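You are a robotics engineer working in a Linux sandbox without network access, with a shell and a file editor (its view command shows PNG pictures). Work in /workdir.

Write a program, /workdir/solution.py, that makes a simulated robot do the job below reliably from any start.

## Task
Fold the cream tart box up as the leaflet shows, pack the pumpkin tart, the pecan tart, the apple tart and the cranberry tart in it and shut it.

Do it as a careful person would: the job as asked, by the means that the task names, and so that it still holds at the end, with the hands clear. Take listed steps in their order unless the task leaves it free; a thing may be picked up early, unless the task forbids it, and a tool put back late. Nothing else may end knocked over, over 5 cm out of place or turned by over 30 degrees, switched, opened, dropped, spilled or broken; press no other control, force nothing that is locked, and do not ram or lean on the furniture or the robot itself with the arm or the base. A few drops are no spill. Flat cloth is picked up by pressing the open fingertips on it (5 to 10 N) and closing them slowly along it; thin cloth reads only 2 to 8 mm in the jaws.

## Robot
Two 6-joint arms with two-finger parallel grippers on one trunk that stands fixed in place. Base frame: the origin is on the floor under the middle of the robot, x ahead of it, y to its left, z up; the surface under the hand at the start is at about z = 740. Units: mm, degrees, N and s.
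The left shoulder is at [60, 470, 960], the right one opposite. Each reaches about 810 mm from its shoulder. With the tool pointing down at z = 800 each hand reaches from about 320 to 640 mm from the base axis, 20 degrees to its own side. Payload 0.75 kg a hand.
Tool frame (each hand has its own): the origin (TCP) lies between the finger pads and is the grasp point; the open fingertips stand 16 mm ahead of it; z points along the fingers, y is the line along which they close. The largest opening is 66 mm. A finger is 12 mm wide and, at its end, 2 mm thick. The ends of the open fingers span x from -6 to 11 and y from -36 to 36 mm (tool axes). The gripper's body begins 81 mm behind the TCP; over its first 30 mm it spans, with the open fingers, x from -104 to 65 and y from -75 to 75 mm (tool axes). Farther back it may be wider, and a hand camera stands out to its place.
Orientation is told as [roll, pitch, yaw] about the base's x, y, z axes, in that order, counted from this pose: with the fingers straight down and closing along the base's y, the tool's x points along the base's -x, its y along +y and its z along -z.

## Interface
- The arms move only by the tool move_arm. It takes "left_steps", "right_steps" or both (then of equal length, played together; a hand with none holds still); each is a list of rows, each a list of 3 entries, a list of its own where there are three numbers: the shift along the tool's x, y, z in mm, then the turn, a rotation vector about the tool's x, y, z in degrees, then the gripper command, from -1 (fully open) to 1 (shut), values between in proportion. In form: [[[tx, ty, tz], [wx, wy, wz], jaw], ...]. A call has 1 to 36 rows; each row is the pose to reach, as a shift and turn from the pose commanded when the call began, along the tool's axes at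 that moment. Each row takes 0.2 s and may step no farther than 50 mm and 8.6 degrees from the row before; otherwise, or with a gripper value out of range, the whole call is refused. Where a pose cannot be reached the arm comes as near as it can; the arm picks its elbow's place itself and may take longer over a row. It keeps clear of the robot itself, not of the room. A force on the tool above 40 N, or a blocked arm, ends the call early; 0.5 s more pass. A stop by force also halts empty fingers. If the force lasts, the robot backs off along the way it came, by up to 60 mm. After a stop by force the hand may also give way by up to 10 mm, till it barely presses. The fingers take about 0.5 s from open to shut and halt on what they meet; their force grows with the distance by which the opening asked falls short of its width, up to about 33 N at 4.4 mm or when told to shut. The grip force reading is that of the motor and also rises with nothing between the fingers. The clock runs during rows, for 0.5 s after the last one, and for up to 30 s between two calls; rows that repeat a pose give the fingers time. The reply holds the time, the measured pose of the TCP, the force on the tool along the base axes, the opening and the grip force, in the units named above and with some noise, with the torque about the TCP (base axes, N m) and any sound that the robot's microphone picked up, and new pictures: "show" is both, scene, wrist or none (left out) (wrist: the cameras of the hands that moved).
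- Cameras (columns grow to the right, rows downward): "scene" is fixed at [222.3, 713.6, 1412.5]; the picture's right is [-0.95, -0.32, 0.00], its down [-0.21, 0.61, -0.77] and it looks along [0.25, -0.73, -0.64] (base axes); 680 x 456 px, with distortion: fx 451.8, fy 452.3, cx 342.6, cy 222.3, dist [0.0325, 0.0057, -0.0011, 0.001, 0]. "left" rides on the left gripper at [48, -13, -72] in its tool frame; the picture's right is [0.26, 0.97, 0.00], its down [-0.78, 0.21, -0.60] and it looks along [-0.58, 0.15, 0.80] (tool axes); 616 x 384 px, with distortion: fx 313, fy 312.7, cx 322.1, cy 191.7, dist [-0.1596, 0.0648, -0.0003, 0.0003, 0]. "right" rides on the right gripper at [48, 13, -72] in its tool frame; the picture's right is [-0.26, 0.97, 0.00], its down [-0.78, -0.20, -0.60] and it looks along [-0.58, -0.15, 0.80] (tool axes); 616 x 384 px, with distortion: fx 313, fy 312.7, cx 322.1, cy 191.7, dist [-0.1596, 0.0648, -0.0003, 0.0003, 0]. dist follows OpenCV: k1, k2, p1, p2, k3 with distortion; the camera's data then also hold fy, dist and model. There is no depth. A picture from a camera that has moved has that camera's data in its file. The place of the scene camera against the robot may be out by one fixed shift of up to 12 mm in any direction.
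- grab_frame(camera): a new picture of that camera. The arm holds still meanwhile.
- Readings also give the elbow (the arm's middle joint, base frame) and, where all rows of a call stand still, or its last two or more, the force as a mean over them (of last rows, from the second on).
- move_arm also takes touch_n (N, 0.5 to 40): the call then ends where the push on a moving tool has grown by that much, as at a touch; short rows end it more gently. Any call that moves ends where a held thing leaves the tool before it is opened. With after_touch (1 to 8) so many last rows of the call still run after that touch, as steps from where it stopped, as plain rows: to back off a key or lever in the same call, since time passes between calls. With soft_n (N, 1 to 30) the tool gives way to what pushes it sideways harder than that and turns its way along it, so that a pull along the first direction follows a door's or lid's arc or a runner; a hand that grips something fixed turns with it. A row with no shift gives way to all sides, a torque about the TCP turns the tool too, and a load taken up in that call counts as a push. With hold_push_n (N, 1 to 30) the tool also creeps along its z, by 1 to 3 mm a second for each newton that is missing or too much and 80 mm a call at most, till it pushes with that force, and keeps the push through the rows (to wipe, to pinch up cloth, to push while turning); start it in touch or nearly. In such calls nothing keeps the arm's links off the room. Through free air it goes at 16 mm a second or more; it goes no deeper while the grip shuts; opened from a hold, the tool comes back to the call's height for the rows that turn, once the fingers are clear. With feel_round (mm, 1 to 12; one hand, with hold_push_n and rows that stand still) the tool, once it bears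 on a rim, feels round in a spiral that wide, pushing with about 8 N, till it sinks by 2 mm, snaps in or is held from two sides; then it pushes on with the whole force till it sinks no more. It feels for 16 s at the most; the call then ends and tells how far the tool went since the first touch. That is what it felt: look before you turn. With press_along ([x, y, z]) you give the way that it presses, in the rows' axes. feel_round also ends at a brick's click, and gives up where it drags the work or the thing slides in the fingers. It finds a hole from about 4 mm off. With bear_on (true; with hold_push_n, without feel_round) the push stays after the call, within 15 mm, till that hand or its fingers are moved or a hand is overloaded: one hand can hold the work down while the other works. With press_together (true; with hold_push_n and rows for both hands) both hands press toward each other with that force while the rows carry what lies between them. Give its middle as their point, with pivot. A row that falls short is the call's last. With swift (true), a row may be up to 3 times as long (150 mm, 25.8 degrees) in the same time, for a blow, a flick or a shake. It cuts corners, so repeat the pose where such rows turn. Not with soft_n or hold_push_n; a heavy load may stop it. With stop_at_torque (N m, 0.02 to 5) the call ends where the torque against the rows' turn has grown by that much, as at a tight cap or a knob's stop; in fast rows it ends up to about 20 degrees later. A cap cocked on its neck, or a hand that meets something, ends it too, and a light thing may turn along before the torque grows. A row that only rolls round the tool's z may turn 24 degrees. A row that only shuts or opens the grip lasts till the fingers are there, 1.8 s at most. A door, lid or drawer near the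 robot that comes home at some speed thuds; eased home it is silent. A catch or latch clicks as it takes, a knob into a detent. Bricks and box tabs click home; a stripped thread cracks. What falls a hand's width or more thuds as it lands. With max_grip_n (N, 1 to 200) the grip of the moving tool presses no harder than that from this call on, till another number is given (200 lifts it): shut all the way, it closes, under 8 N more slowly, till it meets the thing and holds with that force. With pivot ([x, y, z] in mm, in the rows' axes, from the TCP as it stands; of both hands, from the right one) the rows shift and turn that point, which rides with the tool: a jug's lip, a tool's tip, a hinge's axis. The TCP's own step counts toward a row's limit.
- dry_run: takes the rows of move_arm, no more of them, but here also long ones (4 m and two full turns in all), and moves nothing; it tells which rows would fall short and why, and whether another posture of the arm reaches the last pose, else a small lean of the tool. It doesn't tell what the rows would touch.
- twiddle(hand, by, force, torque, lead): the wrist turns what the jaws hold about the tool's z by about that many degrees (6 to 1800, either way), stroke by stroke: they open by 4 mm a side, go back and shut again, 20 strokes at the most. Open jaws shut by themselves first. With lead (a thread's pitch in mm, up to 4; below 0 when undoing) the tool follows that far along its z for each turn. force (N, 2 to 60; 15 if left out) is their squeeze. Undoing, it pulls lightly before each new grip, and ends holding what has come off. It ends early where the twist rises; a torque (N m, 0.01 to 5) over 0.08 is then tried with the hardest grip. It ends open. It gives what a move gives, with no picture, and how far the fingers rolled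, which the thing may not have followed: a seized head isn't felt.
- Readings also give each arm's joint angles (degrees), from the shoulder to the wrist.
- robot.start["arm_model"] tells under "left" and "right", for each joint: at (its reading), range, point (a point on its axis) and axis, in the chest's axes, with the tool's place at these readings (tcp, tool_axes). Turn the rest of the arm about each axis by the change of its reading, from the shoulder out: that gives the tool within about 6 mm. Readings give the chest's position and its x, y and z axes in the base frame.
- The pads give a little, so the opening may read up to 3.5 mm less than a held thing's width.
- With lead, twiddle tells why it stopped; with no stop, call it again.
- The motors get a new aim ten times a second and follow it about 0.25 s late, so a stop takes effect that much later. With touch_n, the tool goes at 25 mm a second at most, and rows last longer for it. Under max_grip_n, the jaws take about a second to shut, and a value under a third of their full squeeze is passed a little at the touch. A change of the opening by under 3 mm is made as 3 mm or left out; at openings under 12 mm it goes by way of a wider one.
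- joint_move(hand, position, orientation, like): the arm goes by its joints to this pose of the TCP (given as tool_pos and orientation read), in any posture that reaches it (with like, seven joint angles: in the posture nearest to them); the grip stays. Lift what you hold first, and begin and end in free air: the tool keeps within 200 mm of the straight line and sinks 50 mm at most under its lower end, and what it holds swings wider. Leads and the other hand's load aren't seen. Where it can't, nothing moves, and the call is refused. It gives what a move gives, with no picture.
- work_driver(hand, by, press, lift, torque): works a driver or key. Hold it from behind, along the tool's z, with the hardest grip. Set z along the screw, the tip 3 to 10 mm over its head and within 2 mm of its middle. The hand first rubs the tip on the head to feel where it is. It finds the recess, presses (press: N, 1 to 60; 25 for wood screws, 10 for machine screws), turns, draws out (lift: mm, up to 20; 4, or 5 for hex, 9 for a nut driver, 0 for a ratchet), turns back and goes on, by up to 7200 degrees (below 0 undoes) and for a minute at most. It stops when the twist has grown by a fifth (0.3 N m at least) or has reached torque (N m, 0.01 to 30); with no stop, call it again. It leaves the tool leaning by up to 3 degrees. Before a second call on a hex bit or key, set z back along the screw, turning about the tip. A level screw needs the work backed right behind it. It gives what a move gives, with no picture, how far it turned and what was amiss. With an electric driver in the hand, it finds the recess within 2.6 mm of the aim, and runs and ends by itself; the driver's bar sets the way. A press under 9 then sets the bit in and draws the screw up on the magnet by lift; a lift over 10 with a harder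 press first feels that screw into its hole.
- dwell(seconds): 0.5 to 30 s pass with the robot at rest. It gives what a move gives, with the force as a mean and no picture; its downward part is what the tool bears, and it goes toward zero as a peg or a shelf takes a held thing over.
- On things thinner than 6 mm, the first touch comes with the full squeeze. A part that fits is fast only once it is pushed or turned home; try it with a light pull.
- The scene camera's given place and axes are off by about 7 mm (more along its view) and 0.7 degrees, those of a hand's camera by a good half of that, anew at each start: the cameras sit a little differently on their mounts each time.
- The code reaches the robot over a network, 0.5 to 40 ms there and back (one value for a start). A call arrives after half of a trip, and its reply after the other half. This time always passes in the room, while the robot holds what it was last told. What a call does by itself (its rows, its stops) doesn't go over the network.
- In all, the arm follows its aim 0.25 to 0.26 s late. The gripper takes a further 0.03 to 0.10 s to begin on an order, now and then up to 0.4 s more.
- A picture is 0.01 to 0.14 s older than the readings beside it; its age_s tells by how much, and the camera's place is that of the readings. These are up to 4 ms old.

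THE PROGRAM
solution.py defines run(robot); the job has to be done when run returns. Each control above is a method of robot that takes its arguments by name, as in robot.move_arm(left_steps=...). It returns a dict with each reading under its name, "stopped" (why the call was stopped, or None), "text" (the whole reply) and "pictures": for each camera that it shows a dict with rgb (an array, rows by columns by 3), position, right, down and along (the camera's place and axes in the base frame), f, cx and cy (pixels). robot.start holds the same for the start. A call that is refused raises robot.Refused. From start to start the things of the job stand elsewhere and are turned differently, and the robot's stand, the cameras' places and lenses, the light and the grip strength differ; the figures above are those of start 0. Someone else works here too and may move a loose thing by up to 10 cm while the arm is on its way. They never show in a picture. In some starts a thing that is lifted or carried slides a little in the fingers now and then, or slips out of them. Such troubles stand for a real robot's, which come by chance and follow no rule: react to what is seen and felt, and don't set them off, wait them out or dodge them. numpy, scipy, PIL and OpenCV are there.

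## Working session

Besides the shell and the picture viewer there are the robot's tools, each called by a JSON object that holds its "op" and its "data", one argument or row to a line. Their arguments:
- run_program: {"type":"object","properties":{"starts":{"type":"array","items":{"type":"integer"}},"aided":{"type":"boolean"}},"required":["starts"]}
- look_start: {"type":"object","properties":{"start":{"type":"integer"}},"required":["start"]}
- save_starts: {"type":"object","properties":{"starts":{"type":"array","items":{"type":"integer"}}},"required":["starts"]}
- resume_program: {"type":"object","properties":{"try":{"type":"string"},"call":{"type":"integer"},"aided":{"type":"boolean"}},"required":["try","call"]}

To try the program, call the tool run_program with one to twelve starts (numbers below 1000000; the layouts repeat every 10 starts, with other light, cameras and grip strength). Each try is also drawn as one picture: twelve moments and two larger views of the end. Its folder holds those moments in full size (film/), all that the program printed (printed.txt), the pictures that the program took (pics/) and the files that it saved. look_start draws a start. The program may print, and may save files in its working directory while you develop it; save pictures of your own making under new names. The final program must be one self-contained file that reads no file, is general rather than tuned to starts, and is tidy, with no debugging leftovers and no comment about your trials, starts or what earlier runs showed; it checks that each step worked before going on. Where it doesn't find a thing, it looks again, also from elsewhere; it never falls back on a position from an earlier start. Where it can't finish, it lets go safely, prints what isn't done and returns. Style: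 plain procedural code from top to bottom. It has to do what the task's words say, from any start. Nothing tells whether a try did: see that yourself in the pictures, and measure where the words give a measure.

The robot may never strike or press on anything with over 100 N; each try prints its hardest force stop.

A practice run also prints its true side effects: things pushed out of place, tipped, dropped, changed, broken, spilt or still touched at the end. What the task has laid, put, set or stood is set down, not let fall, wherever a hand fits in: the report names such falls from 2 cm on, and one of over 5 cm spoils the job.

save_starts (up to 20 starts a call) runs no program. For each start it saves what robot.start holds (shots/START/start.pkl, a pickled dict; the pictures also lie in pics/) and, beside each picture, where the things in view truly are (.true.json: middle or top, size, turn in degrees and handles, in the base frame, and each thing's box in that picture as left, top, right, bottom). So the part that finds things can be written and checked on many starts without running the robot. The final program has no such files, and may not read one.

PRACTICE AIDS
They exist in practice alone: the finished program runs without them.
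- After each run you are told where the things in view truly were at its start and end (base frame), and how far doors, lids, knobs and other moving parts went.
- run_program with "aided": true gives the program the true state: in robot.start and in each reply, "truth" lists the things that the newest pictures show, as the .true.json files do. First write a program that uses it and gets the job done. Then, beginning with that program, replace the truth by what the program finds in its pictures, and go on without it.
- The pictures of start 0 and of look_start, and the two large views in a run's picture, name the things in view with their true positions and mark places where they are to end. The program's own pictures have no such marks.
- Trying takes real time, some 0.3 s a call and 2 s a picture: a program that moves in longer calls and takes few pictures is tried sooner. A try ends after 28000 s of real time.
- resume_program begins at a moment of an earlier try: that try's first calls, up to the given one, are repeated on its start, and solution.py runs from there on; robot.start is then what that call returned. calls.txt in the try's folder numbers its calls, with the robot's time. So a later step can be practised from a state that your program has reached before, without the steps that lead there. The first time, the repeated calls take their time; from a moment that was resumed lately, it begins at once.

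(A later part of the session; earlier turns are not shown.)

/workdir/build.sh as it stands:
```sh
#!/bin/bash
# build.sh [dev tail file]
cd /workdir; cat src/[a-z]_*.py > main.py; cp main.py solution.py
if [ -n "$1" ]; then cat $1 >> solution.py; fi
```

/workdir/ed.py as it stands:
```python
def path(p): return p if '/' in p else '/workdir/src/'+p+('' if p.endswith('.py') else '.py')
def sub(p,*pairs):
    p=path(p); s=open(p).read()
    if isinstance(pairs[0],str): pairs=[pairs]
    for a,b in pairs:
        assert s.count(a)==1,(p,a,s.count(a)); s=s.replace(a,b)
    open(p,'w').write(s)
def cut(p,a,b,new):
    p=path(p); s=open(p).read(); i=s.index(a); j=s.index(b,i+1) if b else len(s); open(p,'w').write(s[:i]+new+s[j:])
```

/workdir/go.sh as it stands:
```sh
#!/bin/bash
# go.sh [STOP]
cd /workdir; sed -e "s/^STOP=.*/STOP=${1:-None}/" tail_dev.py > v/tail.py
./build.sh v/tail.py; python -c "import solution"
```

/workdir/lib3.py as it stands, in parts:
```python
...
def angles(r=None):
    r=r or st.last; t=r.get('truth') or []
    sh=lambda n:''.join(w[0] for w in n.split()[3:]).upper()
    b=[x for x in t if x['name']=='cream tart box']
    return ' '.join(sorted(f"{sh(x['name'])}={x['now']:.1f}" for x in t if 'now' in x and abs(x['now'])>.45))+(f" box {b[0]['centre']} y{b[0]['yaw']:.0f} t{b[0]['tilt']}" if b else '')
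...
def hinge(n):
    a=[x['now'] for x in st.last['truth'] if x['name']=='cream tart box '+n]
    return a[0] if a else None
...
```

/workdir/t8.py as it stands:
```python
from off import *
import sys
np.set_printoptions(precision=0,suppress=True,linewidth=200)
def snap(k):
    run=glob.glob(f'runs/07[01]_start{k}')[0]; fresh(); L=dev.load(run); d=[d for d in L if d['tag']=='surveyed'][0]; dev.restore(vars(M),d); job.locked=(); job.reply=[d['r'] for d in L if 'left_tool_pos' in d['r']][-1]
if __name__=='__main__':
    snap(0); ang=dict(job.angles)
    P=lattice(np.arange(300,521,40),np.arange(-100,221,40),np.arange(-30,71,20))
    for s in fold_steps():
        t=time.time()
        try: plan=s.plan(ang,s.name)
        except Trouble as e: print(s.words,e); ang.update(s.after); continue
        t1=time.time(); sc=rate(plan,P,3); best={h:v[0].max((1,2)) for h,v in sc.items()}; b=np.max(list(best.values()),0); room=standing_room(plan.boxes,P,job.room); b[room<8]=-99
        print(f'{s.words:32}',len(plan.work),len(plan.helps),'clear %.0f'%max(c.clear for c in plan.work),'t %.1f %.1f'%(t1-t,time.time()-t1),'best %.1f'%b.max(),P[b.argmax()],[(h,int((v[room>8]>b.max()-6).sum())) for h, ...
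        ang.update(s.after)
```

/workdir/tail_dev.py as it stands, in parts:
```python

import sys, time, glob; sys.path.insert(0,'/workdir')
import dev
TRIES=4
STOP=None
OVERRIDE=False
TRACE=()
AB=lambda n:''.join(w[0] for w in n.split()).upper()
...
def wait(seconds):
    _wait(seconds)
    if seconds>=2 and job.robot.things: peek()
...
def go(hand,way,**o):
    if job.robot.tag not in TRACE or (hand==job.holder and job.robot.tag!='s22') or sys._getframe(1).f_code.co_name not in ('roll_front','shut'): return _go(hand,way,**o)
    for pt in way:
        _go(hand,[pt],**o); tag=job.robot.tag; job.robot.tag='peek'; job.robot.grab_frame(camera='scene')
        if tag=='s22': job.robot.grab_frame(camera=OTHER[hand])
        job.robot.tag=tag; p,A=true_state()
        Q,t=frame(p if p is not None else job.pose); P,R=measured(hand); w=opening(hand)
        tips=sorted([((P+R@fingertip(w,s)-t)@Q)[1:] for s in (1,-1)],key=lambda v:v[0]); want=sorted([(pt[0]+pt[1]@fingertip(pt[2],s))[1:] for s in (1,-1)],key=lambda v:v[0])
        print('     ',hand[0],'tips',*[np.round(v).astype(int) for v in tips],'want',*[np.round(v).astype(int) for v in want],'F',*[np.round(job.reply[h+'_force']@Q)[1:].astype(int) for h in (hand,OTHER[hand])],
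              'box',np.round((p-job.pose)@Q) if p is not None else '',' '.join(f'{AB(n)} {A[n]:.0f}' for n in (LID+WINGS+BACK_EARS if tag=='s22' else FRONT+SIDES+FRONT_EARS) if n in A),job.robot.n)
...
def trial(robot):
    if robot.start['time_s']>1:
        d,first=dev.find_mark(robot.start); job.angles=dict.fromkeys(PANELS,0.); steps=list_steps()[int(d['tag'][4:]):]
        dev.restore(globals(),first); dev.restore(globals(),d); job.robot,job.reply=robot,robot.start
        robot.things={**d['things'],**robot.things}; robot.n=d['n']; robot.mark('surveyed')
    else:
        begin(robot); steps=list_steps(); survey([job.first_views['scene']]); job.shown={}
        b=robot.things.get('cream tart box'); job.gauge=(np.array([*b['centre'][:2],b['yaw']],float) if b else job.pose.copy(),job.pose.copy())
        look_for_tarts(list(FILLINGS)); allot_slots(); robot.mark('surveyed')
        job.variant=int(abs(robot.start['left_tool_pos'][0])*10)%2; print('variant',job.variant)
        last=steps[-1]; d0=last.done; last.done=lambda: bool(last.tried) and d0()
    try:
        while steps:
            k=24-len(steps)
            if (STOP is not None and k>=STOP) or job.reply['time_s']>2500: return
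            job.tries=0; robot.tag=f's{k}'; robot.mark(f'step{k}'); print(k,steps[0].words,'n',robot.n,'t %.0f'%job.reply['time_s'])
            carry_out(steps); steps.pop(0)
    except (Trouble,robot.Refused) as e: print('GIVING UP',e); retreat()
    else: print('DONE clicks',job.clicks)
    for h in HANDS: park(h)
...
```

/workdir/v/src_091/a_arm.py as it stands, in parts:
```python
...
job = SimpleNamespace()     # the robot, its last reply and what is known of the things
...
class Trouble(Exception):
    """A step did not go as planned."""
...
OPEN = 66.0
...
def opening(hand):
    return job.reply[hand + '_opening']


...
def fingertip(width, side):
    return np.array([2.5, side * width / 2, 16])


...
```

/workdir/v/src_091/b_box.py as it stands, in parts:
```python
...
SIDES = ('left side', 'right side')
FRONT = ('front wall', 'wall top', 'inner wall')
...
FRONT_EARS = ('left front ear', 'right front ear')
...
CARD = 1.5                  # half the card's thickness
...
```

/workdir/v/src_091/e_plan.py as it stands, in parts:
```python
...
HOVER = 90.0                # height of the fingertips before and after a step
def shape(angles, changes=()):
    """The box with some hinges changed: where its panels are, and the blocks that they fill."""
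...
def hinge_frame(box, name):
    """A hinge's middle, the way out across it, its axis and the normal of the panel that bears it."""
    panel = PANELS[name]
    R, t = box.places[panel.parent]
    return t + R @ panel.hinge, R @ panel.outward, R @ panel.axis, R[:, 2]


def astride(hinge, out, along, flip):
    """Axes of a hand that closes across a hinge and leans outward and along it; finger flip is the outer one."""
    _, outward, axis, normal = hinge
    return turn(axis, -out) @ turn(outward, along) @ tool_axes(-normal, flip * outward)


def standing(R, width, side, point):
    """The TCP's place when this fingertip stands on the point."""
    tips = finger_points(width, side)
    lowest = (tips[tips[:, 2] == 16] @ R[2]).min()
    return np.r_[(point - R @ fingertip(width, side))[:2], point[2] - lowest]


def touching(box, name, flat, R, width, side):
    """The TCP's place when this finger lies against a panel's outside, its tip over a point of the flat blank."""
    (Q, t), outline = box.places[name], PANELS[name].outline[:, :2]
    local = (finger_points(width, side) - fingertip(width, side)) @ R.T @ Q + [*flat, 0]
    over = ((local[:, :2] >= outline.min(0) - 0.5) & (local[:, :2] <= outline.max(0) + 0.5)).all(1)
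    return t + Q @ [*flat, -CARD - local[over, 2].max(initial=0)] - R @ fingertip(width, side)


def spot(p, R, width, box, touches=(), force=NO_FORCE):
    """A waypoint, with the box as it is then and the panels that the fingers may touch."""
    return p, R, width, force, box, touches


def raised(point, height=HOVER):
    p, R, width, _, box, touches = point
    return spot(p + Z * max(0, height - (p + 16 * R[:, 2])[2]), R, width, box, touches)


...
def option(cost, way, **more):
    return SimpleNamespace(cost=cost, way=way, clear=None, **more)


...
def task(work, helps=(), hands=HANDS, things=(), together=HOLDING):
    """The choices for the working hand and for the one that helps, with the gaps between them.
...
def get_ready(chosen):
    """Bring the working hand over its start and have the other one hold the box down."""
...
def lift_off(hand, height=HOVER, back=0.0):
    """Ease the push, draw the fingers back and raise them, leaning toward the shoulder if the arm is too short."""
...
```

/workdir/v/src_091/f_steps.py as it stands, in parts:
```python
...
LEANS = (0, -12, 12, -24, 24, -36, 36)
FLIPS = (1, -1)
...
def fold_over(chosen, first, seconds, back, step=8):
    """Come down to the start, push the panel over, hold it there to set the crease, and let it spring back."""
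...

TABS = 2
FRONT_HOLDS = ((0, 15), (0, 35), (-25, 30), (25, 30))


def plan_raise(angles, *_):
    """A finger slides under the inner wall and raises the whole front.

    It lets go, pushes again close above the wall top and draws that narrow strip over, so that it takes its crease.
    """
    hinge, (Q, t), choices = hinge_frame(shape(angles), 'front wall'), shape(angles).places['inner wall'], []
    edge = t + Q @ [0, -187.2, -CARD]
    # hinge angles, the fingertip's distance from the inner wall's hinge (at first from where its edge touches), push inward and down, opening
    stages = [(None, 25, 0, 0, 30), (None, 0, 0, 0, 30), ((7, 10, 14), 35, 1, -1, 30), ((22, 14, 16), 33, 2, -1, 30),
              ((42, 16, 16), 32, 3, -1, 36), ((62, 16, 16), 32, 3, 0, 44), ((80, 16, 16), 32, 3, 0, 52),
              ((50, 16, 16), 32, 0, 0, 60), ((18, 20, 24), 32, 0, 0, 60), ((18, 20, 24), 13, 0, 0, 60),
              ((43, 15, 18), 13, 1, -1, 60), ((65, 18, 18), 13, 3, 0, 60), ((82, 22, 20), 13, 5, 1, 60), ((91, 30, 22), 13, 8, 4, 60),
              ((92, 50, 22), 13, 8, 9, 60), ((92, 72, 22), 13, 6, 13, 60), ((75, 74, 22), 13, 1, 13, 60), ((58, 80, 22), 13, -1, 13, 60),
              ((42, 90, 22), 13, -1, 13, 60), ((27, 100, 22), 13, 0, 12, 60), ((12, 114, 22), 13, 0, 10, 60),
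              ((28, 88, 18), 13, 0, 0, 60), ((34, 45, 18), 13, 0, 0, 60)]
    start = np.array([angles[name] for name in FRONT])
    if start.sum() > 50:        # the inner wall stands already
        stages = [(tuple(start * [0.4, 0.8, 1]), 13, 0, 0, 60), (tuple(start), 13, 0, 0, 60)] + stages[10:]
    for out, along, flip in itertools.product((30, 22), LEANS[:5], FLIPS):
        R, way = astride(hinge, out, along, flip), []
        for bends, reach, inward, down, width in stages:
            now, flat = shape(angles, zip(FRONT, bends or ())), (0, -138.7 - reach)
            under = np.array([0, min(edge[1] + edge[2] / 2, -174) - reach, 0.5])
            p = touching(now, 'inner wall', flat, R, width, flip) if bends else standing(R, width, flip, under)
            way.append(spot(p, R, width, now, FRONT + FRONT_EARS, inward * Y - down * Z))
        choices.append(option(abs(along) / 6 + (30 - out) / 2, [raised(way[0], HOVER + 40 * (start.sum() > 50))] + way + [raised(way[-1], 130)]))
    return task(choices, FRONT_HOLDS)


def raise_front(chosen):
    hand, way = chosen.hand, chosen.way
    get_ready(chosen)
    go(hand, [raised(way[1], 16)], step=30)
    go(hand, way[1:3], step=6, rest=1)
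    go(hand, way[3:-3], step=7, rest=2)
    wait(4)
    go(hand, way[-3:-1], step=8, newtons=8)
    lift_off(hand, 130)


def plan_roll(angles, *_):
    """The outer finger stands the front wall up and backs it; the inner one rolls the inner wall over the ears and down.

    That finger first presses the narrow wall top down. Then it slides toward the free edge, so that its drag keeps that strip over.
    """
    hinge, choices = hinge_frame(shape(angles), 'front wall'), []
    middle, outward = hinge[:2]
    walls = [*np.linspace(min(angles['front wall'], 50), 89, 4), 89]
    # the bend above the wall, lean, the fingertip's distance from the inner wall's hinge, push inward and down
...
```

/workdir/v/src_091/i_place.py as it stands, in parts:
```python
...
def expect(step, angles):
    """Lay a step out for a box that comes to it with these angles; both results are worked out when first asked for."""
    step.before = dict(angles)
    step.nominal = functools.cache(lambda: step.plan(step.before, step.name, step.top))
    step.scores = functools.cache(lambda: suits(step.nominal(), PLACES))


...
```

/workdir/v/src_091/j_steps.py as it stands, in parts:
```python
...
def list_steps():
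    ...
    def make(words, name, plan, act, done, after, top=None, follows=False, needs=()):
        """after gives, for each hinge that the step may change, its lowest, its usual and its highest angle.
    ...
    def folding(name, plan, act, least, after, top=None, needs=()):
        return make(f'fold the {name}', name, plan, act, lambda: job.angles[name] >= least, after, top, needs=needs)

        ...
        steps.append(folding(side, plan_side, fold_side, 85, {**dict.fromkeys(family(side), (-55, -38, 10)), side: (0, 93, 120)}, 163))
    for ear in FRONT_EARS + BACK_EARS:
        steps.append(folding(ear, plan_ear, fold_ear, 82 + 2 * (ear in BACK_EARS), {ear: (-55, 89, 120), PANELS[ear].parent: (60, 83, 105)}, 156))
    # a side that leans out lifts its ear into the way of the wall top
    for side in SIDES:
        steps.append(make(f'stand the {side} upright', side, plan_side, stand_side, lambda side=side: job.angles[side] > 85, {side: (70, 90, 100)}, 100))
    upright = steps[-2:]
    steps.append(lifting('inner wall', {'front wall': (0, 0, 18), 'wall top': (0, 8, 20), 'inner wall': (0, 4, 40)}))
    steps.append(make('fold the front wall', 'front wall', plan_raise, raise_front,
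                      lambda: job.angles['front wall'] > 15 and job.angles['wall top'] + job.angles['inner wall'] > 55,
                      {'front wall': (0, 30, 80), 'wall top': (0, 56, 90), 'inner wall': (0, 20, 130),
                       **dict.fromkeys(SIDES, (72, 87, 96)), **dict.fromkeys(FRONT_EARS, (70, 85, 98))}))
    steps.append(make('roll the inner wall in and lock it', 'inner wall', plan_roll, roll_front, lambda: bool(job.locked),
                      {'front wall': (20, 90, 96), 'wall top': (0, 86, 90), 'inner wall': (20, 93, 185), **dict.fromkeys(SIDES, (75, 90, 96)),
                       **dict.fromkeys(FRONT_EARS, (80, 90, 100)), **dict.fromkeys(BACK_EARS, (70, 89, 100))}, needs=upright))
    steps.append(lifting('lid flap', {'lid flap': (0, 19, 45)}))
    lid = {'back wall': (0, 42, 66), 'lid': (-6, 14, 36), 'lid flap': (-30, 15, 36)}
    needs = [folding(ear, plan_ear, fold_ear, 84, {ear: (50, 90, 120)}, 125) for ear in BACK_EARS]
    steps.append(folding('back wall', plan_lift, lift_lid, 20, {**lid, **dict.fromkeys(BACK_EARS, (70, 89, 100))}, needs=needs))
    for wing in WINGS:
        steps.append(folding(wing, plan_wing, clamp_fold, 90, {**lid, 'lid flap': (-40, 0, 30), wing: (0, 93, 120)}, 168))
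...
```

```bash
cd /workdir && cat > v/e1.py <<'EOF'
import sys; sys.path.insert(0,'/workdir')
from ed import sub,cut
cut('f_steps','def plan_raise(','def plan_roll(','''def plan_raise(angles, *_):
    """A finger slides under the inner wall and raises the whole front."""
    hinge, (Q, t), choices = hinge_frame(shape(angles), 'front wall'), shape(angles).places['inner wall'], []
    edge, start = t + Q @ [0, -187.2, -CARD], np.array([angles[name] for name in FRONT])
    # hinge angles, the fingertip's distance from the inner wall's hinge (at first from where its edge touches), push inward and down, opening
    stages = [(None, 25, 0, 0, 30), (None, 0, 0, 0, 30), ((7, 10, 14), 35, 1, -1, 30), ((22, 14, 16), 33, 2, -1, 30),
              ((42, 16, 16), 30, 3, -1, 36), ((62, 16, 16), 24, 3, 0, 44), ((78, 16, 16), 18, 3, 0, 52), ((88, 16, 16), 14, 4, 0, 56)]
    if start.sum() > 50:        # the inner wall stands already
        stages = [(tuple(start * [0.4, 0.8, 1]), 13, 0, 0, 60), (tuple(start), 13, 0, 0, 60)] + stages[4:]
    for out, along, flip in itertools.product((30, 22), LEANS[:5], FLIPS):
        R, way = astride(hinge, out, along, flip), []
        for bends, reach, inward, down, width in stages:
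            now, flat = shape(angles, zip(FRONT, bends or ())), (0, -138.7 - reach)
            under = np.array([0, min(edge[1] + edge[2] / 2, -174) - reach, 0.5])
            p = touching(now, 'inner wall', flat, R, width, flip) if bends else standing(R, width, flip, under)
            way.append(spot(p, R, width, now, FRONT + FRONT_EARS, inward * Y - down * Z))
        choices.append(option(abs(along) / 6 + (30 - out) / 2, [raised(way[0], HOVER + 40 * (start.sum() > 50))] + way + [raised(way[-4], 130)]))
    return task(choices, FRONT_HOLDS)


def raise_front(chosen):
    fold_over(chosen, 3, 3, 3, step=7)
    lift_off(chosen.hand, 130)


def plan_crease(angles, *_):
    """The fingers come down astride the inner wall and lay the front wall flat, the inner fingertip close to its upper hinge.

    Shut, they draw themselves into that hinge and hold the narrow wall top in line with the inner wall while they lean over.
    """
    box, choices = shape(angles), []
    hinge, corner, (Q, t) = hinge_frame(box, 'front wall'), hinge_frame(box, 'wall top')[0], box.places['inner wall']
    edge, slope = t + Q @ [0, -187.2, 0], np.clip(90 - sum(angles[name] for name in FRONT), -20, 30)
    # bend of the wall top, opening, push down
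    stages = [(55, 12, 0), (55, 10, 12), (55, 0, 12), (75, 0, 12), (95, 0, 12), (118, 0, 12), (90, 0, 4), (90, 50, 0)]
    for along, flip in itertools.product(LEANS, FLIPS):
        R = astride(hinge, slope, along, flip)
        astraddle = corner + (edge - corner) @ R[:, 1] / 2 * R[:, 1] - R @ fingertip(0, 0)
        way = [spot(astraddle - back * R[:, 2], R, OPEN, box, FRONT + FRONT_EARS) for back in (70, 10)]
        for bend, width, down in stages:
            R, now = astride(hinge, 90 - bend, along, flip), shape(angles, zip(FRONT, (0, bend, 0)))
            gap = np.clip(width, 3, 12)
            way.append(spot(standing(R, gap, -flip, np.array([0, -132.5 + BIAS, 2 * CARD])), R, width, now, FRONT, -down * Z))
        choices.append(option(abs(along) / 6, [raised(way[0], 110)] + way + [raised(way[-1], 130)]))
    return task(choices, FRONT_HOLDS)


def crease_front(chosen):
    hand, way = chosen.hand, chosen.way
    get_ready(chosen)
    go(hand, way[1:3], step=15)
    go(hand, way[3:5], step=5, rest=2)
    go(hand, way[5:6], rest=3, max_grip_n=200)
    if opening(hand) < 0.8:
        raise Trouble('the fingers missed the card')
    go(hand, way[6:9], degrees=4, rest=1)
    wait(5)
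    go(hand, way[9:10])
    go(hand, way[10:11], rest=1)
    lift_off(hand, 130)


''')
sub('f_steps',"TABS = 2\n","TABS = 2\nBIAS = 8\n")
cut('j_steps',"    steps.append(make('fold the front wall'","    steps.append(make('roll the",'''    steps.append(folding('front wall', plan_raise, raise_front, 25,
                         {'front wall': (0, 45, 80), 'wall top': (0, 8, 30), 'inner wall': (0, 10, 45),
                          **dict.fromkeys(SIDES, (72, 87, 96)), **dict.fromkeys(FRONT_EARS, (70, 85, 98))}))
    steps.append(make('crease the wall top', 'wall top', plan_crease, crease_front, lambda: job.angles['wall top'] + job.angles['inner wall'] > 52,
                      {'front wall': (0, 25, 60), 'wall top': (0, 62, 90), 'inner wall': (0, 5, 60)}))
''')
sub('/workdir/tail_dev.py',("k=24-len(steps)","k=25-len(steps)"),("        last=steps[-1];","""        if SKIP:
            steps=steps[10:]
            for s in steps: s.after={h:a for h,a in s.after.items() if h in FRONT}; expect(s,{h:(a if h in FRONT else 0.) for h,a in s.before.items()})
        last=steps[-1];"""),("STOP=None\n","STOP=None\nSKIP=True\n"))
EOF
python v/e1.py && ./go.sh 13 && cat t16.py t48.py
```

```text
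from t8 import *
snap(0); steps=list_steps()
for k in map(int,sys.argv[1:]):
    s=steps[k]; t=time.time(); p=s.nominal(); sc=s.scores(); print(s.words,len(p.work),len(p.helps),'clear',max(c.clear for c in p.work),'best',sc.max(),PLACES[sc.argmax()],'n within 6:',(sc>sc.max()-6).sum(),'t %.1f'%(time.time()-t))
    c=min(p.work,key=lambda c:c.cost)
    if k in (9,10):
        for P,R,w,f,box,_ in c.way: print('   ',[(P+R@fingertip(w,s))[1:] for s in (1,-1)],round(w),f[1:])
from off import *
fresh(); L=dev.load(glob.glob('runs/090_start61*')[0]); dev.restore(vars(M),[d for d in L if d['tag']=='surveyed'][0])
dev.restore(vars(M),[d for d in L if d['tag']=='step22'][0]); job.suited=[]; job.tried=[]
job.reply=[d for d in L if 'left_tool_pos' in d['r']][0]['r']
print(len(job.packed)); A0=dict(job.angles); print({k:round(v) for k,v in A0.items()},job.pose)
def t(label,plan,name,top,**ch):
    A={**A0,**{k.replace('_',' '):v for k,v in ch.items()}}; t0=time.time()
    try:
        p=plan(A,name,top); sc=suits(p,PLACES); print(label,len(p.work),len(p.helps),'clear',max(c.clear for c in p.work),'best %.1f'%sc.max(),PLACES[sc.argmax()],'here %.1f'%suits(p,job.pose[None])[0],'within6',(sc>sc.max()-6).sum(),'t %.1f'%(time.time()-t0))
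    except Trouble as e: print(label,e)
t('wing normal',plan_wing,'left lid wing',168,back_wall=42,lid=14,lid_flap=15,left_lid_wing=0,right_lid_wing=0)
t('wing mend',plan_wing,'left lid wing',168,back_wall=20,lid=35,lid_flap=70,left_lid_wing=80)
t('wing mend R',plan_wing,'right lid wing',168,back_wall=20,lid=35,lid_flap=70,right_lid_wing=80)
t('wing mend',plan_wing,'left lid wing',168,back_wall=17,lid=44,lid_flap=86,left_lid_wing=75)
t('flap mend',plan_flap,'lid flap',138,back_wall=18,lid=44,lid_flap=86)
t('flap mend',plan_flap,'lid flap',138,back_wall=22,lid=32,lid_flap=68)
t('ear',plan_ear,'left back ear',125,back_wall=0,lid=0,lid_flap=18,left_lid_wing=0,right_lid_wing=0,left_back_ear=83)
t('press',plan_press,'lid',None,back_wall=88,lid=88,lid_flap=88)
t('press',plan_press,'lid',None)
```

```bash
cd /workdir && python t16.py 10 11 12 13 2>&1 | grep -v "^    " ; cat > t54.py <<'EOF'
from t8 import *
snap(0); steps=list_steps()
p=steps[12].nominal(); c=min(p.work,key=lambda c:c.cost)
print([(round(c.cost),round(c.clear)) for c in p.work])
for P,R,w,f,box,_ in c.way: print('   ',[(P+R@fingertip(w,s))[1:] for s in (1,-1)],round(w),f[1:])
EOF
python t54.py
```

```text
lift the inner wall 22 0 clear 12.146005316060467 best 8.55413791421902 [400. 100. -30.] n within 6: 98 t 0.7
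fold the front wall 20 191 clear 18.0 best 15.325893640518188 [460.  25.  18.] n within 6: 141 t 1.9
crease the wall top 8 302 clear 15.581544414080096 best 9.00942374757619 [380.  50.  -6.] n within 6: 32 t 1.7
roll the inner wall in and lock it 12 229 clear 13.559901041568578 best 4.4082677789343006 [380. -50.  -6.] n within 6: 148 t 1.9
[(0, 16), (0, 16), (2, 4), (2, 6), (2, 6), (2, 4), (6, 2), (6, 2)]
    [array([-179.,   95.]), array([-120.,  125.])] 66 [0. 0.]
    [array([-179.,   85.]), array([-120.,  115.])] 66 [0. 0.]
    [array([-152.,   31.]), array([-93.,  61.])] 66 [0. 0.]
    [array([-134.,   -4.]), array([-124.,    3.])] 12 [0. 0.]
    [array([-133.,   -3.]), array([-124.,    3.])] 10 [ -0. -12.]
    [array([-126.,    2.]), array([-126.,    2.])] 0 [ -0. -12.]
    [array([-126.,    3.]), array([-126.,    3.])] 0 [ -0. -12.]
    [array([-126.,    3.]), array([-126.,    3.])] 0 [ -0. -12.]
    [array([-126.,    5.]), array([-126.,    5.])] 0 [ -0. -12.]
    [array([-126.,    3.]), array([-126.,    3.])] 0 [-0. -4.]
    [array([-156.,    3.]), array([-106.,    3.])] 50 [0. 0.]
    [array([-156.,  130.]), array([-106.,  130.])] 50 [0. 0.]
```

```bash
cd /workdir && cat > v/e1.py <<'EOF'
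import sys; sys.path.insert(0,'/workdir')
from ed import sub,cut
sub('f_steps',("""            gap = np.clip(width, 3, 12)
            way.append(spot(standing(R, gap, -flip, np.array([0, -132.5 + BIAS, 2 * CARD])), R, width, now, FRONT, -down * Z))
""","""            gap = np.clip(width, 3, 12)
            p = standing(R, gap, -flip, np.array([0, -132.5 + BIAS, 2 * CARD]))
            way.append(spot(p + Z * max(0, standing(R, gap, flip, 0 * Z)[2] - p[2]), R, width, now, FRONT, -down * Z))
"""))
sub('/workdir/tail_dev.py',"('roll_front','shut')","('roll_front','shut','crease_front')")
sub('/workdir/tail_dev.py',"TRACE=()","TRACE=('s12',)")
EOF
python v/e1.py && ./go.sh 13 && python t54.py
```

```text
[(0, 16), (0, 16), (2, 4), (2, 6), (2, 6), (2, 4), (6, 2), (6, 2)]
    [array([-179.,   95.]), array([-120.,  125.])] 66 [0. 0.]
    [array([-179.,   85.]), array([-120.,  115.])] 66 [0. 0.]
    [array([-152.,   31.]), array([-93.,  61.])] 66 [0. 0.]
    [array([-134.,    1.]), array([-124.,    8.])] 12 [0. 0.]
    [array([-133.,    1.]), array([-124.,    7.])] 10 [ -0. -12.]
    [array([-126.,    2.]), array([-126.,    2.])] 0 [ -0. -12.]
    [array([-126.,    3.]), array([-126.,    3.])] 0 [ -0. -12.]
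    [array([-126.,    3.]), array([-126.,    3.])] 0 [ -0. -12.]
    [array([-126.,    5.]), array([-126.,    5.])] 0 [ -0. -12.]
    [array([-126.,    3.]), array([-126.,    3.])] 0 [-0. -4.]
    [array([-156.,    3.]), array([-106.,    3.])] 50 [0. 0.]
    [array([-156.,  130.]), array([-106.,  130.])] 50 [0. 0.]
```

{"op": "run_program", "data": {
  "starts": [82,84,87,88,90,93],
  "aided": true
}}

```text
start 82: the program ran to its end; ended at 345 s after 230 calls; force stops 1, the hardest at 40 N; side effects: none; picture: runs/092_start82/film.png
truly, at the start (base frame, mm): cream tart box middle [482.0, 13.0, 741.0], turned 14.0 degrees; pumpkin tart middle [403.0, -270.0, 762.0], turned -68.0 degrees; cream tart box inside top [482.0, 15.0, 743.0], turned 14.0 degrees; pecan tart middle [436.0, -350.0, 762.0], turned -28.0 degrees; apple tart middle [492.0, -234.0, 762.0], turned 12.0 degrees; cranberry tart middle [524.0, -313.0, 762.0], turned 52.0 degrees; cream tart box left back ear middle [352.0, 90.0, 741.0], turned to 0.0 degrees (shut 90.0, open 0.0); cream tart box left side middle [379.0, -14.0, 741.0], turned to -0.0 degrees (shut 90.0, open 0.0); serving board middle [464.0, -292.0, 746.0], turned -68.0 degrees; cream tart box left lid wing middle [336.0, 195.0, 741.0], turned to 0.0 degrees (shut 90.0, open 0.0); cream tart box left front ear middle [405.0, -118.0, 741.0], turned to -0.0 degrees (shut 90.0, open 0.0); cream tart box back wall middle [456.0, 117.0, 741.0], turned to -0.0 degrees (shut 90.0, open 0.0); cream tart box lid middle [430.0, 216.0, 741.0], turned to 0.0 degrees (shut 90.0, open 0.0); cream tart box inner wall middle [523.0, -146.0, 741.0], turned to -0.0 degrees (shut 90.0, open 0.0); cream tart box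 front wall middle [509.0, -91.0, 741.0], turned to -0.0 degrees (shut 90.0, open 0.0); cream tart box wall top middle [516.0, -119.0, 741.0], turned to -0.0 degrees (shut 90.0, open 0.0)
truly, at the end (base frame, mm): cream tart box middle [370.0, 128.0, 742.0], turned 14.0 degrees; pumpkin tart middle [403.0, -270.0, 762.0], turned -68.0 degrees; cream tart box inside top [369.0, 130.0, 743.0], turned 14.0 degrees; pecan tart middle [436.0, -350.0, 762.0], turned -28.0 degrees; apple tart middle [492.0, -234.0, 762.0], turned 12.0 degrees; cranberry tart middle [524.0, -313.0, 762.0], turned 52.0 degrees; cream tart box inner wall middle [402.0, -2.0, 783.0], turned to 22.5 degrees (shut 90.0, open 0.0); cream tart box wall top middle [402.0, -1.0, 754.0], turned to 56.2 degrees (shut 90.0, open 0.0); cream tart box front wall middle [396.0, 25.0, 746.0], turned to 10.9 degrees (shut 90.0, open 0.0); cream tart box right front ear middle [500.0, 50.0, 742.0], turned to 0.0 degrees (shut 90.0, open 0.0); cream tart box left front ear middle [292.0, -2.0, 742.0], turned to 0.0 degrees (shut 90.0, open 0.0); cream tart box right side middle [474.0, 154.0, 742.0], turned to 0.0 degrees (shut 90.0, open 0.0); cream tart box left side middle [266.0, 102.0, 742.0], turned to 0.0 degrees (shut 90.0, open 0.0); cream tart box lid middle [319.0, 331.0, 741.0], turned to 0.0 degrees (shut 90.0, open 0.0); cream tart box lid flap middle [296.0, 426.0, 741.0], turned to 0.0 degrees (shut 90.0, open 0.0); cream tart box right lid wing middle [412.0, 358.0, 742.0], turned to 0.0 degrees (shut 90.0, open 0.0)
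truly, parts that move: cream tart box left back ear turns from 90 (shut) to 0 (open) degrees: 0 at the start, 0 to 0.1 on the way, 0 at the end; cream tart box left side turns from 90 (shut) to 0 (open) degrees: -0 at the start, -0 to -0 on the way, 0 at the end; cream tart box left lid wing turns from 90 (shut) to 0 (open) degrees: 0 at the start, 0 to 0 on the way, 0 at the end; cream tart box left front ear turns from 90 (shut) to 0 (open) degrees: -0 at the start, -0 to -0 on the way, 0 at the end; cream tart box back wall turns from 90 (shut) to 0 (open) degrees: -0 at the start, -0 to 0.1 on the way, -0 at the end; cream tart box lid turns from 90 (shut) to 0 (open) degrees: 0 at the start, 0 to 0 on the way, 0 at the end; cream tart box inner wall turns from 90 (shut) to 0 (open) degrees: -0 at the start, -0.1 to 53.1 on the way, 22.5 at the end; cream tart box front wall turns from 90 (shut) to 0 (open) degrees: -0 at the start, -0.3 to 73.4 on the way, 10.9 at the end

start 84: the program ran to its end; ended at 373 s after 233 calls; force stops 0; side effects: none; picture: runs/092_start84/film.png
truly, at the start (base frame, mm): cream tart box middle [465.0, 39.0, 741.0], turned 0.0 degrees; pumpkin tart middle [364.0, -298.0, 762.0], turned -77.0 degrees; cream tart box inside top [465.0, 40.0, 743.0], turned 0.0 degrees; pecan tart middle [382.0, -382.0, 762.0], turned -37.0 degrees; apple tart middle [457.0, -277.0, 762.0], turned 3.0 degrees; cranberry tart middle [476.0, -361.0, 762.0], turned 43.0 degrees; cream tart box left side middle [357.0, 40.0, 741.0], turned to -0.0 degrees (shut 90.0, open 0.0); cream tart box left front ear middle [357.0, -68.0, 741.0], turned to -0.0 degrees (shut 90.0, open 0.0); serving board middle [420.0, -329.0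, 746.0], turned -77.0 degrees; cream tart box left back ear middle [358.0, 146.0, 741.0], turned to 0.0 degrees (shut 90.0, open 0.0); cream tart box front wall middle [464.0, -69.0, 741.0], turned to -0.0 degrees (shut 90.0, open 0.0); cream tart box wall top middle [463.0, -97.0, 741.0], turned to -0.0 degrees (shut 90.0, open 0.0); cream tart box inner wall middle [463.0, -126.0, 741.0], turned to -0.0 degrees (shut 90.0, open 0.0); cream tart box back wall middle [465.0, 146.0, 741.0], turned to -0.0 degrees (shut 90.0, open 0.0); cream tart box left lid wing middle [370.0, 252.0, 741.0], turned to 0.0 degrees (shut 90.0, open 0.0); cream tart box right side middle [572.0, 38.0, 741.0], turned to -0.0 degrees (shut 90.0, open 0.0)
truly, at the end (base frame, mm): cream tart box middle [397.0, 173.0, 742.0], turned -7.0 degrees; pumpkin tart middle [364.0, -298.0, 762.0], turned -77.0 degrees; cream tart box inside top [397.0, 175.0, 743.0], turned -7.0 degrees; pecan tart middle [382.0, -382.0, 762.0], turned -37.0 degrees; apple tart middle [457.0, -277.0, 762.0], turned 3.0 degrees; cranberry tart middle [476.0, -361.0, 762.0], turned 43.0 degrees; cream tart box left back ear middle [305.0, 293.0, 742.0], turned to 0.0 degrees (shut 90.0, open 0.0); cream tart box left lid wing middle [329.0, 396.0, 742.0], turned to 0.0 degrees (shut 90.0, open 0.0); serving board middle [420.0, -329.0, 746.0], turned -77.0 degrees; cream tart box back wall middle [411.0, 279.0, 742.0], turned to -0.0 degrees (shut 90.0, open 0.0); cream tart box lid middle [424.0, 381.0, 741.0], turned to 0.0 degrees (shut 90.0, open 0.0); cream tart box left side middle [291.0, 187.0, 742.0], turned to 0.0 degrees (shut 90.0, open 0.0); cream tart box lid flap middle [436.0, 477.0, 742.0],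 turned to 0.0 degrees (shut 90.0, open 0.0); cream tart box right lid wing middle [520.0, 371.0, 742.0], turned to 0.0 degrees (shut 90.0, open 0.0); cream tart box right back ear middle [517.0, 265.0, 742.0], turned to 0.1 degrees (shut 90.0, open 0.0); cream tart box right side middle [503.0, 159.0, 742.0], turned to 0.0 degrees (shut 90.0, open 0.0)
truly, parts that move: cream tart box left side turns from 90 (shut) to 0 (open) degrees: -0 at the start, -0 to -0 on the way, 0 at the end; cream tart box left front ear turns from 90 (shut) to 0 (open) degrees: -0 at the start, -0 to -0 on the way, 0 at the end; cream tart box left back ear turns from 90 (shut) to 0 (open) degrees: 0 at the start, 0 to 0 on the way, 0 at the end; cream tart box front wall turns from 90 (shut) to 0 (open) degrees: -0 at the start, -0.1 to 75.5 on the way, 40.1 at the end; cream tart box wall top turns from 90 (shut) to 0 (open) degrees: -0 at the start, -0.1 to 11.3 on the way, 1.4 at the end; cream tart box inner wall turns from 90 (shut) to 0 (open) degrees: -0 at the start, -0.2 to 49.8 on the way, 24.2 at the end; cream tart box back wall turns from 90 (shut) to 0 (open) degrees: -0 at the start, -0 to -0 on the way, -0 at the end; cream tart box left lid wing turns from 90 (shut) to 0 (open) degrees: 0 at the start, 0 to 0 on the way, 0 at the end

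start 87: the program ran to its end; ended at 365 s after 238 calls; force stops 0; side effects: none; picture: runs/092_start87/film.png
truly, at the start (base frame, mm): cream tart box middle [403.0, 24.0, 741.0], turned -10.0 degrees; pumpkin tart middle [439.0, -222.0, 762.0], turned -102.0 degrees; cream tart box inside top [404.0, 25.0, 743.0], turned -10.0 degrees; pecan tart middle [421.0, -306.0, 762.0], turned -62.0 degrees; apple tart middle [533.0, -242.0, 762.0], turned -22.0 degrees; cranberry tart middle [515.0, -326.0, 762.0], turned 18.0 degrees; cream tart box left side middle [298.0, 42.0, 741.0], turned to -0.0 degrees (shut 90.0, open 0.0); cream tart box left front ear middle [280.0, -64.0, 741.0], turned to -0.0 degrees (shut 90.0, open 0.0); cream tart box front wall middle [385.0, -82.0, 741.0], turned to -0.0 degrees (shut 90.0, open 0.0); cream tart box wall top middle [380.0, -110.0, 741.0], turned to -0.0 degrees (shut 90.0, open 0.0); cream tart box left back ear middle [316.0, 147.0, 741.0], turned to 0.0 degrees (shut 90.0, open 0.0); cream tart box inner wall middle [376.0, -139.0, 741.0], turned to -0.0 degrees (shut 90.0, open 0.0); cream tart box back wall middle [421.0, 130.0, 741.0], turned to -0.0 degrees (shut 90.0, open 0.0); serving board middle [477.0, -274.0, 746.0], turned -102.0 degrees; cream tart box right side middle [509.0, 6.0, 741.0], turned to -0.0 degrees (shut 90.0, open 0.0); cream tart box right front ear middle [491.0, -100.0, 741.0], turned to -0.0 degrees (shut 90.0, open 0.0)
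truly, at the end (base frame, mm): cream tart box middle [405.0, 162.0, 742.0], turned -10.0 degrees; pumpkin tart middle [439.0, -222.0, 762.0], turned -102.0 degrees; cream tart box inside top [405.0, 163.0, 743.0], turned -10.0 degrees; pecan tart middle [421.0, -306.0, 762.0], turned -62.0 degrees; apple tart middle [533.0, -242.0, 762.0], turned -22.0 degrees; cranberry tart middle [515.0, -326.0, 762.0], turned 18.0 degrees; cream tart box left lid wing middle [348.0, 388.0, 742.0], turned to 0.0 degrees (shut 90.0, open 0.0); cream tart box left back ear middle [319.0, 286.0, 742.0], turned to 0.0 degrees (shut 90.0, open 0.0); cream tart box lid middle [442.0, 368.0, 742.0], turned to -0.0 degrees (shut 90.0, open 0.0); cream tart box back wall middle [424.0, 267.0, 742.0], turned to 0.0 degrees (shut 90.0, open 0.0); serving board middle [477.0, -274.0, 746.0], turned -102.0 degrees; cream tart box left side middle [299.0, 181.0, 742.0], turned to 0.0 degrees (shut 90.0, open 0.0); cream tart box lid flap middle [460.0, 463.0, 741.0], turned to 0.0 degrees (shut 90.0, open 0.0); cream tart box right lid wing middle [538.0, 354.0, 742.0], turned to 0.0 degrees (shut 90.0, open 0.0); cream tart box right back ear middle [529.0, 248.0, 742.0], turned to 0.0 degrees (shut 90.0, open 0.0); cream tart box inner wall middle [381.0, 32.0, 806.0], turned to 24.3 degrees (shut 90.0, open 0.0)
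truly, parts that move: cream tart box left side turns from 90 (shut) to 0 (open) degrees: -0 at the start, -0 to -0 on the way, 0 at the end; cream tart box left front ear turns from 90 (shut) to 0 (open) degrees: -0 at the start, -0 to 0.1 on the way, 0.1 at the end; cream tart box front wall turns from 90 (shut) to 0 (open) degrees: -0 at the start, -0.2 to 81.7 on the way, 44.3 at the end; cream tart box wall top turns from 90 (shut) to 0 (open) degrees: -0 at the start, -0 to 9.2 on the way, 1.4 at the end; cream tart box left back ear turns from 90 (shut) to 0 (open) degrees: 0 at the start, 0 to 0 on the way, 0 at the end; cream tart box inner wall turns from 90 (shut) to 0 (open) degrees: -0 at the start, -0 to 50.8 on the way, 24.3 at the end; cream tart box back wall turns from 90 (shut) to 0 (open) degrees: -0 at the start, -0 to -0 on the way, 0 at the end; cream tart box right side turns from 90 (shut) to 0 (open) degrees: -0 at the start, -0 to -0 on the way, 0 at the end

start 88: the program ran to its end; ended at 333 s after 240 calls; force stops 0; side effects: none; picture: runs/092_start88/film.png
truly, at the start (base frame, mm): cream tart box middle [424.0, 154.0, 741.0], turned 67.0 degrees; pumpkin tart middle [530.0, -94.0, 762.0], turned -49.0 degrees; cream tart box inside top [422.0, 155.0, 743.0], turned 67.0 degrees; pecan tart middle [587.0, -159.0, 762.0], turned -9.0 degrees; apple tart middle [602.0, -31.0, 762.0], turned 31.0 degrees; cranberry tart middle [659.0, -95.0, 762.0], turned 71.0 degrees; cream tart box left back ear middle [284.0, 96.0, 741.0], turned to 0.0 degrees (shut 90.0, open 0.0); cream tart box left side middle [383.0, 55.0, 741.0], turned to -0.0 degrees (shut 90.0, open 0.0); cream tart box back wall middle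 [325.0, 195.0, 741.0], turned to -0.0 degrees (shut 90.0, open 0.0); cream tart box left lid wing middle [190.0, 147.0, 741.0], turned to 0.0 degrees (shut 90.0, open 0.0); cream tart box left front ear middle [482.0, 14.0, 741.0], turned to -0.0 degrees (shut 90.0, open 0.0); cream tart box lid middle [230.0, 235.0, 741.0], turned to 0.0 degrees (shut 90.0, open 0.0); cream tart box front wall middle [523.0, 113.0, 741.0], turned to -0.0 degrees (shut 90.0, open 0.0); cream tart box right back ear middle [366.0, 294.0, 741.0], turned to 0.0 degrees (shut 90.0, open 0.0); cream tart box right side middle [465.0, 253.0, 741.0], turned to -0.0 degrees (shut 90.0, open 0.0); cream tart box wall top middle [549.0, 102.0, 741.0], turned to -0.0 degrees (shut 90.0, open 0.0)
truly, at the end (base frame, mm): cream tart box middle [299.0, 212.0, 742.0], turned 69.0 degrees; pumpkin tart middle [530.0, -94.0, 762.0], turned -49.0 degrees; cream tart box inside top [297.0, 213.0, 743.0], turned 69.0 degrees; pecan tart middle [587.0, -159.0, 762.0], turned -9.0 degrees; apple tart middle [602.0, -31.0, 762.0], turned 31.0 degrees; cranberry tart middle [659.0, -95.0, 762.0], turned 71.0 degrees; cream tart box right side middle [338.0, 312.0, 742.0], turned to 0.0 degrees (shut 90.0, open 0.0); cream tart box right back ear middle [238.0, 351.0, 742.0], turned to 0.1 degrees (shut 90.0, open 0.0); cream tart box right front ear middle [438.0, 273.0, 742.0], turned to 0.0 degrees (shut 90.0, open 0.0); cream tart box back wall middle [199.0, 251.0, 741.0], turned to -0.0 degrees (shut 90.0, open 0.0); cream tart box front wall middle [399.0, 174.0, 742.0], turned to 0.0 degrees (shut 90.0, open 0.0); cream tart box right lid wing middle [136.0, 380.0, 742.0], turned to 0.0 degrees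 (shut 90.0, open 0.0); box leaflet middle [626.0, 359.0, 873.0], turned -55.0 degrees; cream tart box wall top middle [426.0, 163.0, 742.0], turned to 0.3 degrees (shut 90.0, open 0.0); cream tart box inner wall middle [451.0, 153.0, 751.0], turned to 22.7 degrees (shut 90.0, open 0.0); cream tart box lid middle [104.0, 288.0, 741.0], turned to 0.0 degrees (shut 90.0, open 0.0)
truly, parts that move: cream tart box left back ear turns from 90 (shut) to 0 (open) degrees: 0 at the start, 0 to 0 on the way, 0 at the end; cream tart box left side turns from 90 (shut) to 0 (open) degrees: -0 at the start, -0 to -0 on the way, 0 at the end; cream tart box back wall turns from 90 (shut) to 0 (open) degrees: -0 at the start, -0 to 0.1 on the way, -0 at the end; cream tart box left lid wing turns from 90 (shut) to 0 (open) degrees: 0 at the start, 0 to 0 on the way, 0 at the end; cream tart box left front ear turns from 90 (shut) to 0 (open) degrees: -0 at the start, -0 to -0 on the way, 0 at the end; cream tart box lid turns from 90 (shut) to 0 (open) degrees: 0 at the start, 0 to 0 on the way, 0 at the end; cream tart box front wall turns from 90 (shut) to 0 (open) degrees: -0 at the start, -0.4 to -0 on the way, 0 at the end; cream tart box right back ear turns from 90 (shut) to 0 (open) degrees: 0 at the start, 0 to 0.1 on the way, 0.1 at the end

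start 90: the program ran to its end; ended at 393 s after 243 calls; force stops 0; side effects: none; picture: runs/092_start90/film.png
truly, at the start (base frame, mm): cream tart box middle [425.0, 19.0, 741.0], turned 13.0 degrees; pumpkin tart middle [360.0, -273.0, 762.0], turned -77.0 degrees; cream tart box inside top [424.0, 21.0, 743.0], turned 13.0 degrees; pecan tart middle [379.0, -357.0, 762.0], turned -37.0 degrees; apple tart middle [454.0, -252.0, 762.0], turned 3.0 degrees; cranberry tart middle [472.0, -336.0, 762.0], turned 43.0 degrees; cream tart box left side middle [321.0, -5.0, 741.0], turned to 0.0 degrees (shut 90.0, open 0.0); cream tart box left back ear middle [296.0, 99.0, 741.0], turned to 0.0 degrees (shut 90.0, open 0.0); cream tart box back wall middle [400.0, 124.0, 741.0], turned to -0.0 degrees (shut 90.0, open 0.0); cream tart box left front ear middle [345.0, -110.0, 741.0], turned to -0.0 degrees (shut 90.0, open 0.0); cream tart box front wall middle [449.0, -85.0, 741.0], turned to -0.0 degrees (shut 90.0, open 0.0); cream tart box wall top middle [456.0, -113.0, 741.0], turned to -0.0 degrees (shut 90.0, open 0.0); cream tart box right side middle [529.0, 44.0, 741.0], turned to -0.0 degrees (shut 90.0, open 0.0); serving board middle [416.0, -304.0, 746.0], turned -77.0 degrees; cream tart box left lid wing middle [282.0, 204.0, 741.0], turned to 0.0 degrees (shut 90.0, open 0.0); cream tart box lid middle [377.0, 223.0, 741.0], turned to 0.0 degrees (shut 90.0, open 0.0)
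truly, at the end (base frame, mm): cream tart box middle [369.0, 195.0, 742.0], turned 11.0 degrees; pumpkin tart middle [360.0, -273.0, 762.0], turned -77.0 degrees; cream tart box inside top [369.0, 196.0, 743.0], turned 11.0 degrees; pecan tart middle [379.0, -357.0, 762.0], turned -37.0 degrees; apple tart middle [454.0, -252.0, 762.0], turned 3.0 degrees; cranberry tart middle [472.0, -336.0, 762.0], turned 43.0 degrees; cream tart box back wall middle [349.0, 300.0, 741.0], turned to -0.0 degrees (shut 90.0, open 0.0); cream tart box lid middle [330.0, 400.0, 741.0], turned to 0.0 degrees (shut 90.0, open 0.0); cream tart box left back ear middle [244.0, 280.0, 742.0], turned to 0.0 degrees (shut 90.0, open 0.0); cream tart box left lid wing middle [235.0, 386.0, 742.0], turned to 0.0 degrees (shut 90.0, open 0.0); serving board middle [416.0, -304.0, 746.0], turned -77.0 degrees; cream tart box right lid wing middle [425.0, 421.0, 742.0], turned to 0.0 degrees (shut 90.0, open 0.0); cream tart box right back ear middle [454.0, 319.0, 742.0], turned to 0.1 degrees (shut 90.0, open 0.0); cream tart box lid flap middle [312.0, 496.0, 741.0], turned to 0.0 degrees (shut 90.0, open 0.0); cream tart box left side middle [264.0, 175.0, 742.0], turned to 0.0 degrees (shut 90.0, open 0.0); cream tart box right side middle [474.0, 215.0, 742.0], turned to 0.0 degrees (shut 90.0, open 0.0)
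truly, parts that move: cream tart box left side turns from 90 (shut) to 0 (open) degrees: 0 at the start, 0 to 0.1 on the way, 0 at the end; cream tart box left back ear turns from 90 (shut) to 0 (open) degrees: 0 at the start, 0 to 0 on the way, 0 at the end; cream tart box back wall turns from 90 (shut) to 0 (open) degrees: -0 at the start, -0 to 0.1 on the way, -0 at the end; cream tart box left front ear turns from 90 (shut) to 0 (open) degrees: -0 at the start, -0 to -0 on the way, 0 at the end; cream tart box front wall turns from 90 (shut) to 0 (open) degrees: -0 at the start, -0.4 to 86.1 on the way, 46.2 at the end; cream tart box wall top turns from 90 (shut) to 0 (open) degrees: -0 at the start, -0 to 9.4 on the way, 3.4 at the end; cream tart box right side turns from 90 (shut) to 0 (open) degrees: -0 at the start, -0 to -0 on the way, 0 at the end; cream tart box left lid wing turns from 90 (shut) to 0 (open) degrees: 0 at the start, 0 to 0 on the way, 0 at the end

start 93: the program ran to its end; ended at 313 s after 208 calls; force stops 0; side effects: none; picture: runs/092_start93/film.png
truly, at the start (base frame, mm): cream tart box middle [424.0, 103.0, 741.0], turned 24.0 degrees; pumpkin tart middle [367.0, -231.0, 762.0], turned -102.0 degrees; cream tart box inside top [423.0, 105.0, 743.0], turned 24.0 degrees; pecan tart middle [349.0, -315.0, 762.0], turned -62.0 degrees; apple tart middle [461.0, -252.0, 762.0], turned -22.0 degrees; cranberry tart middle [443.0, -336.0, 762.0], turned 18.0 degrees; serving board middle [405.0, -283.0, 746.0], turned -102.0 degrees; cream tart box left side middle [326.0, 59.0, 741.0], turned to -0.0 degrees (shut 90.0, open 0.0); cream tart box left front ear middle [371.0, -39.0, 741.0], turned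 to -0.0 degrees (shut 90.0, open 0.0); cream tart box left back ear middle [282.0, 156.0, 741.0], turned to 0.0 degrees (shut 90.0, open 0.0); cream tart box front wall middle [468.0, 5.0, 741.0], turned to -0.0 degrees (shut 90.0, open 0.0); cream tart box wall top middle [480.0, -21.0, 741.0], turned to -0.0 degrees (shut 90.0, open 0.0); cream tart box back wall middle [379.0, 201.0, 741.0], turned to -0.0 degrees (shut 90.0, open 0.0); cream tart box inner wall middle [492.0, -47.0, 741.0], turned to -0.0 degrees (shut 90.0, open 0.0); cream tart box left lid wing middle [248.0, 256.0, 741.0], turned to 0.0 degrees (shut 90.0, open 0.0); cream tart box right side middle [521.0, 148.0, 741.0], turned to -0.0 degrees (shut 90.0, open 0.0)
truly, at the end (base frame, mm): cream tart box middle [328.0, 106.0, 742.0], turned 21.0 degrees; pumpkin tart middle [367.0, -231.0, 762.0], turned -102.0 degrees; cream tart box inside top [328.0, 108.0, 743.0], turned 21.0 degrees; pecan tart middle [349.0, -315.0, 762.0], turned -62.0 degrees; apple tart middle [461.0, -252.0, 762.0], turned -22.0 degrees; cranberry tart middle [443.0, -336.0, 762.0], turned 18.0 degrees; cream tart box inner wall middle [376.0, -21.0, 785.0], turned to 16.2 degrees (shut 90.0, open 0.0); cream tart box wall top middle [375.0, -18.0, 757.0], turned to 55.8 degrees (shut 90.0, open 0.0); cream tart box front wall middle [366.0, 6.0, 748.0], turned to 13.9 degrees (shut 90.0, open 0.0); cream tart box left front ear middle [266.0, -32.0, 742.0], turned to 0.0 degrees (shut 90.0, open 0.0); cream tart box right front ear middle [466.0, 43.0, 742.0], turned to 0.0 degrees (shut 90.0, open 0.0); cream tart box left side middle [228.0, 68.0, 742.0], turned to 0.0 degrees (shut 90.0, open 0.0); cream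 tart box right lid wing middle [343.0, 339.0, 742.0], turned to 0.0 degrees (shut 90.0, open 0.0); cream tart box right side middle [428.0, 144.0, 742.0], turned to 0.0 degrees (shut 90.0, open 0.0); cream tart box lid middle [254.0, 302.0, 741.0], turned to -0.0 degrees (shut 90.0, open 0.0); serving board middle [405.0, -283.0, 746.0], turned -102.0 degrees
truly, parts that move: cream tart box left side turns from 90 (shut) to 0 (open) degrees: -0 at the start, -0 to -0 on the way, 0 at the end; cream tart box left front ear turns from 90 (shut) to 0 (open) degrees: -0 at the start, -0 to -0 on the way, 0 at the end; cream tart box left back ear turns from 90 (shut) to 0 (open) degrees: 0 at the start, 0 to 0 on the way, 0 at the end; cream tart box front wall turns from 90 (shut) to 0 (open) degrees: -0 at the start, -0.2 to 89.2 on the way, 13.9 at the end; cream tart box wall top turns from 90 (shut) to 0 (open) degrees: -0 at the start, -0 to 96.8 on the way, 55.8 at the end; cream tart box back wall turns from 90 (shut) to 0 (open) degrees: -0 at the start, -0 to -0 on the way, 0 at the end; cream tart box inner wall turns from 90 (shut) to 0 (open) degrees: -0 at the start, -0 to 43.9 on the way, 16.2 at the end; cream tart box left lid wing turns from 90 (shut) to 0 (open) degrees: 0 at the start, 0 to 0 on the way, 0 at the end
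```

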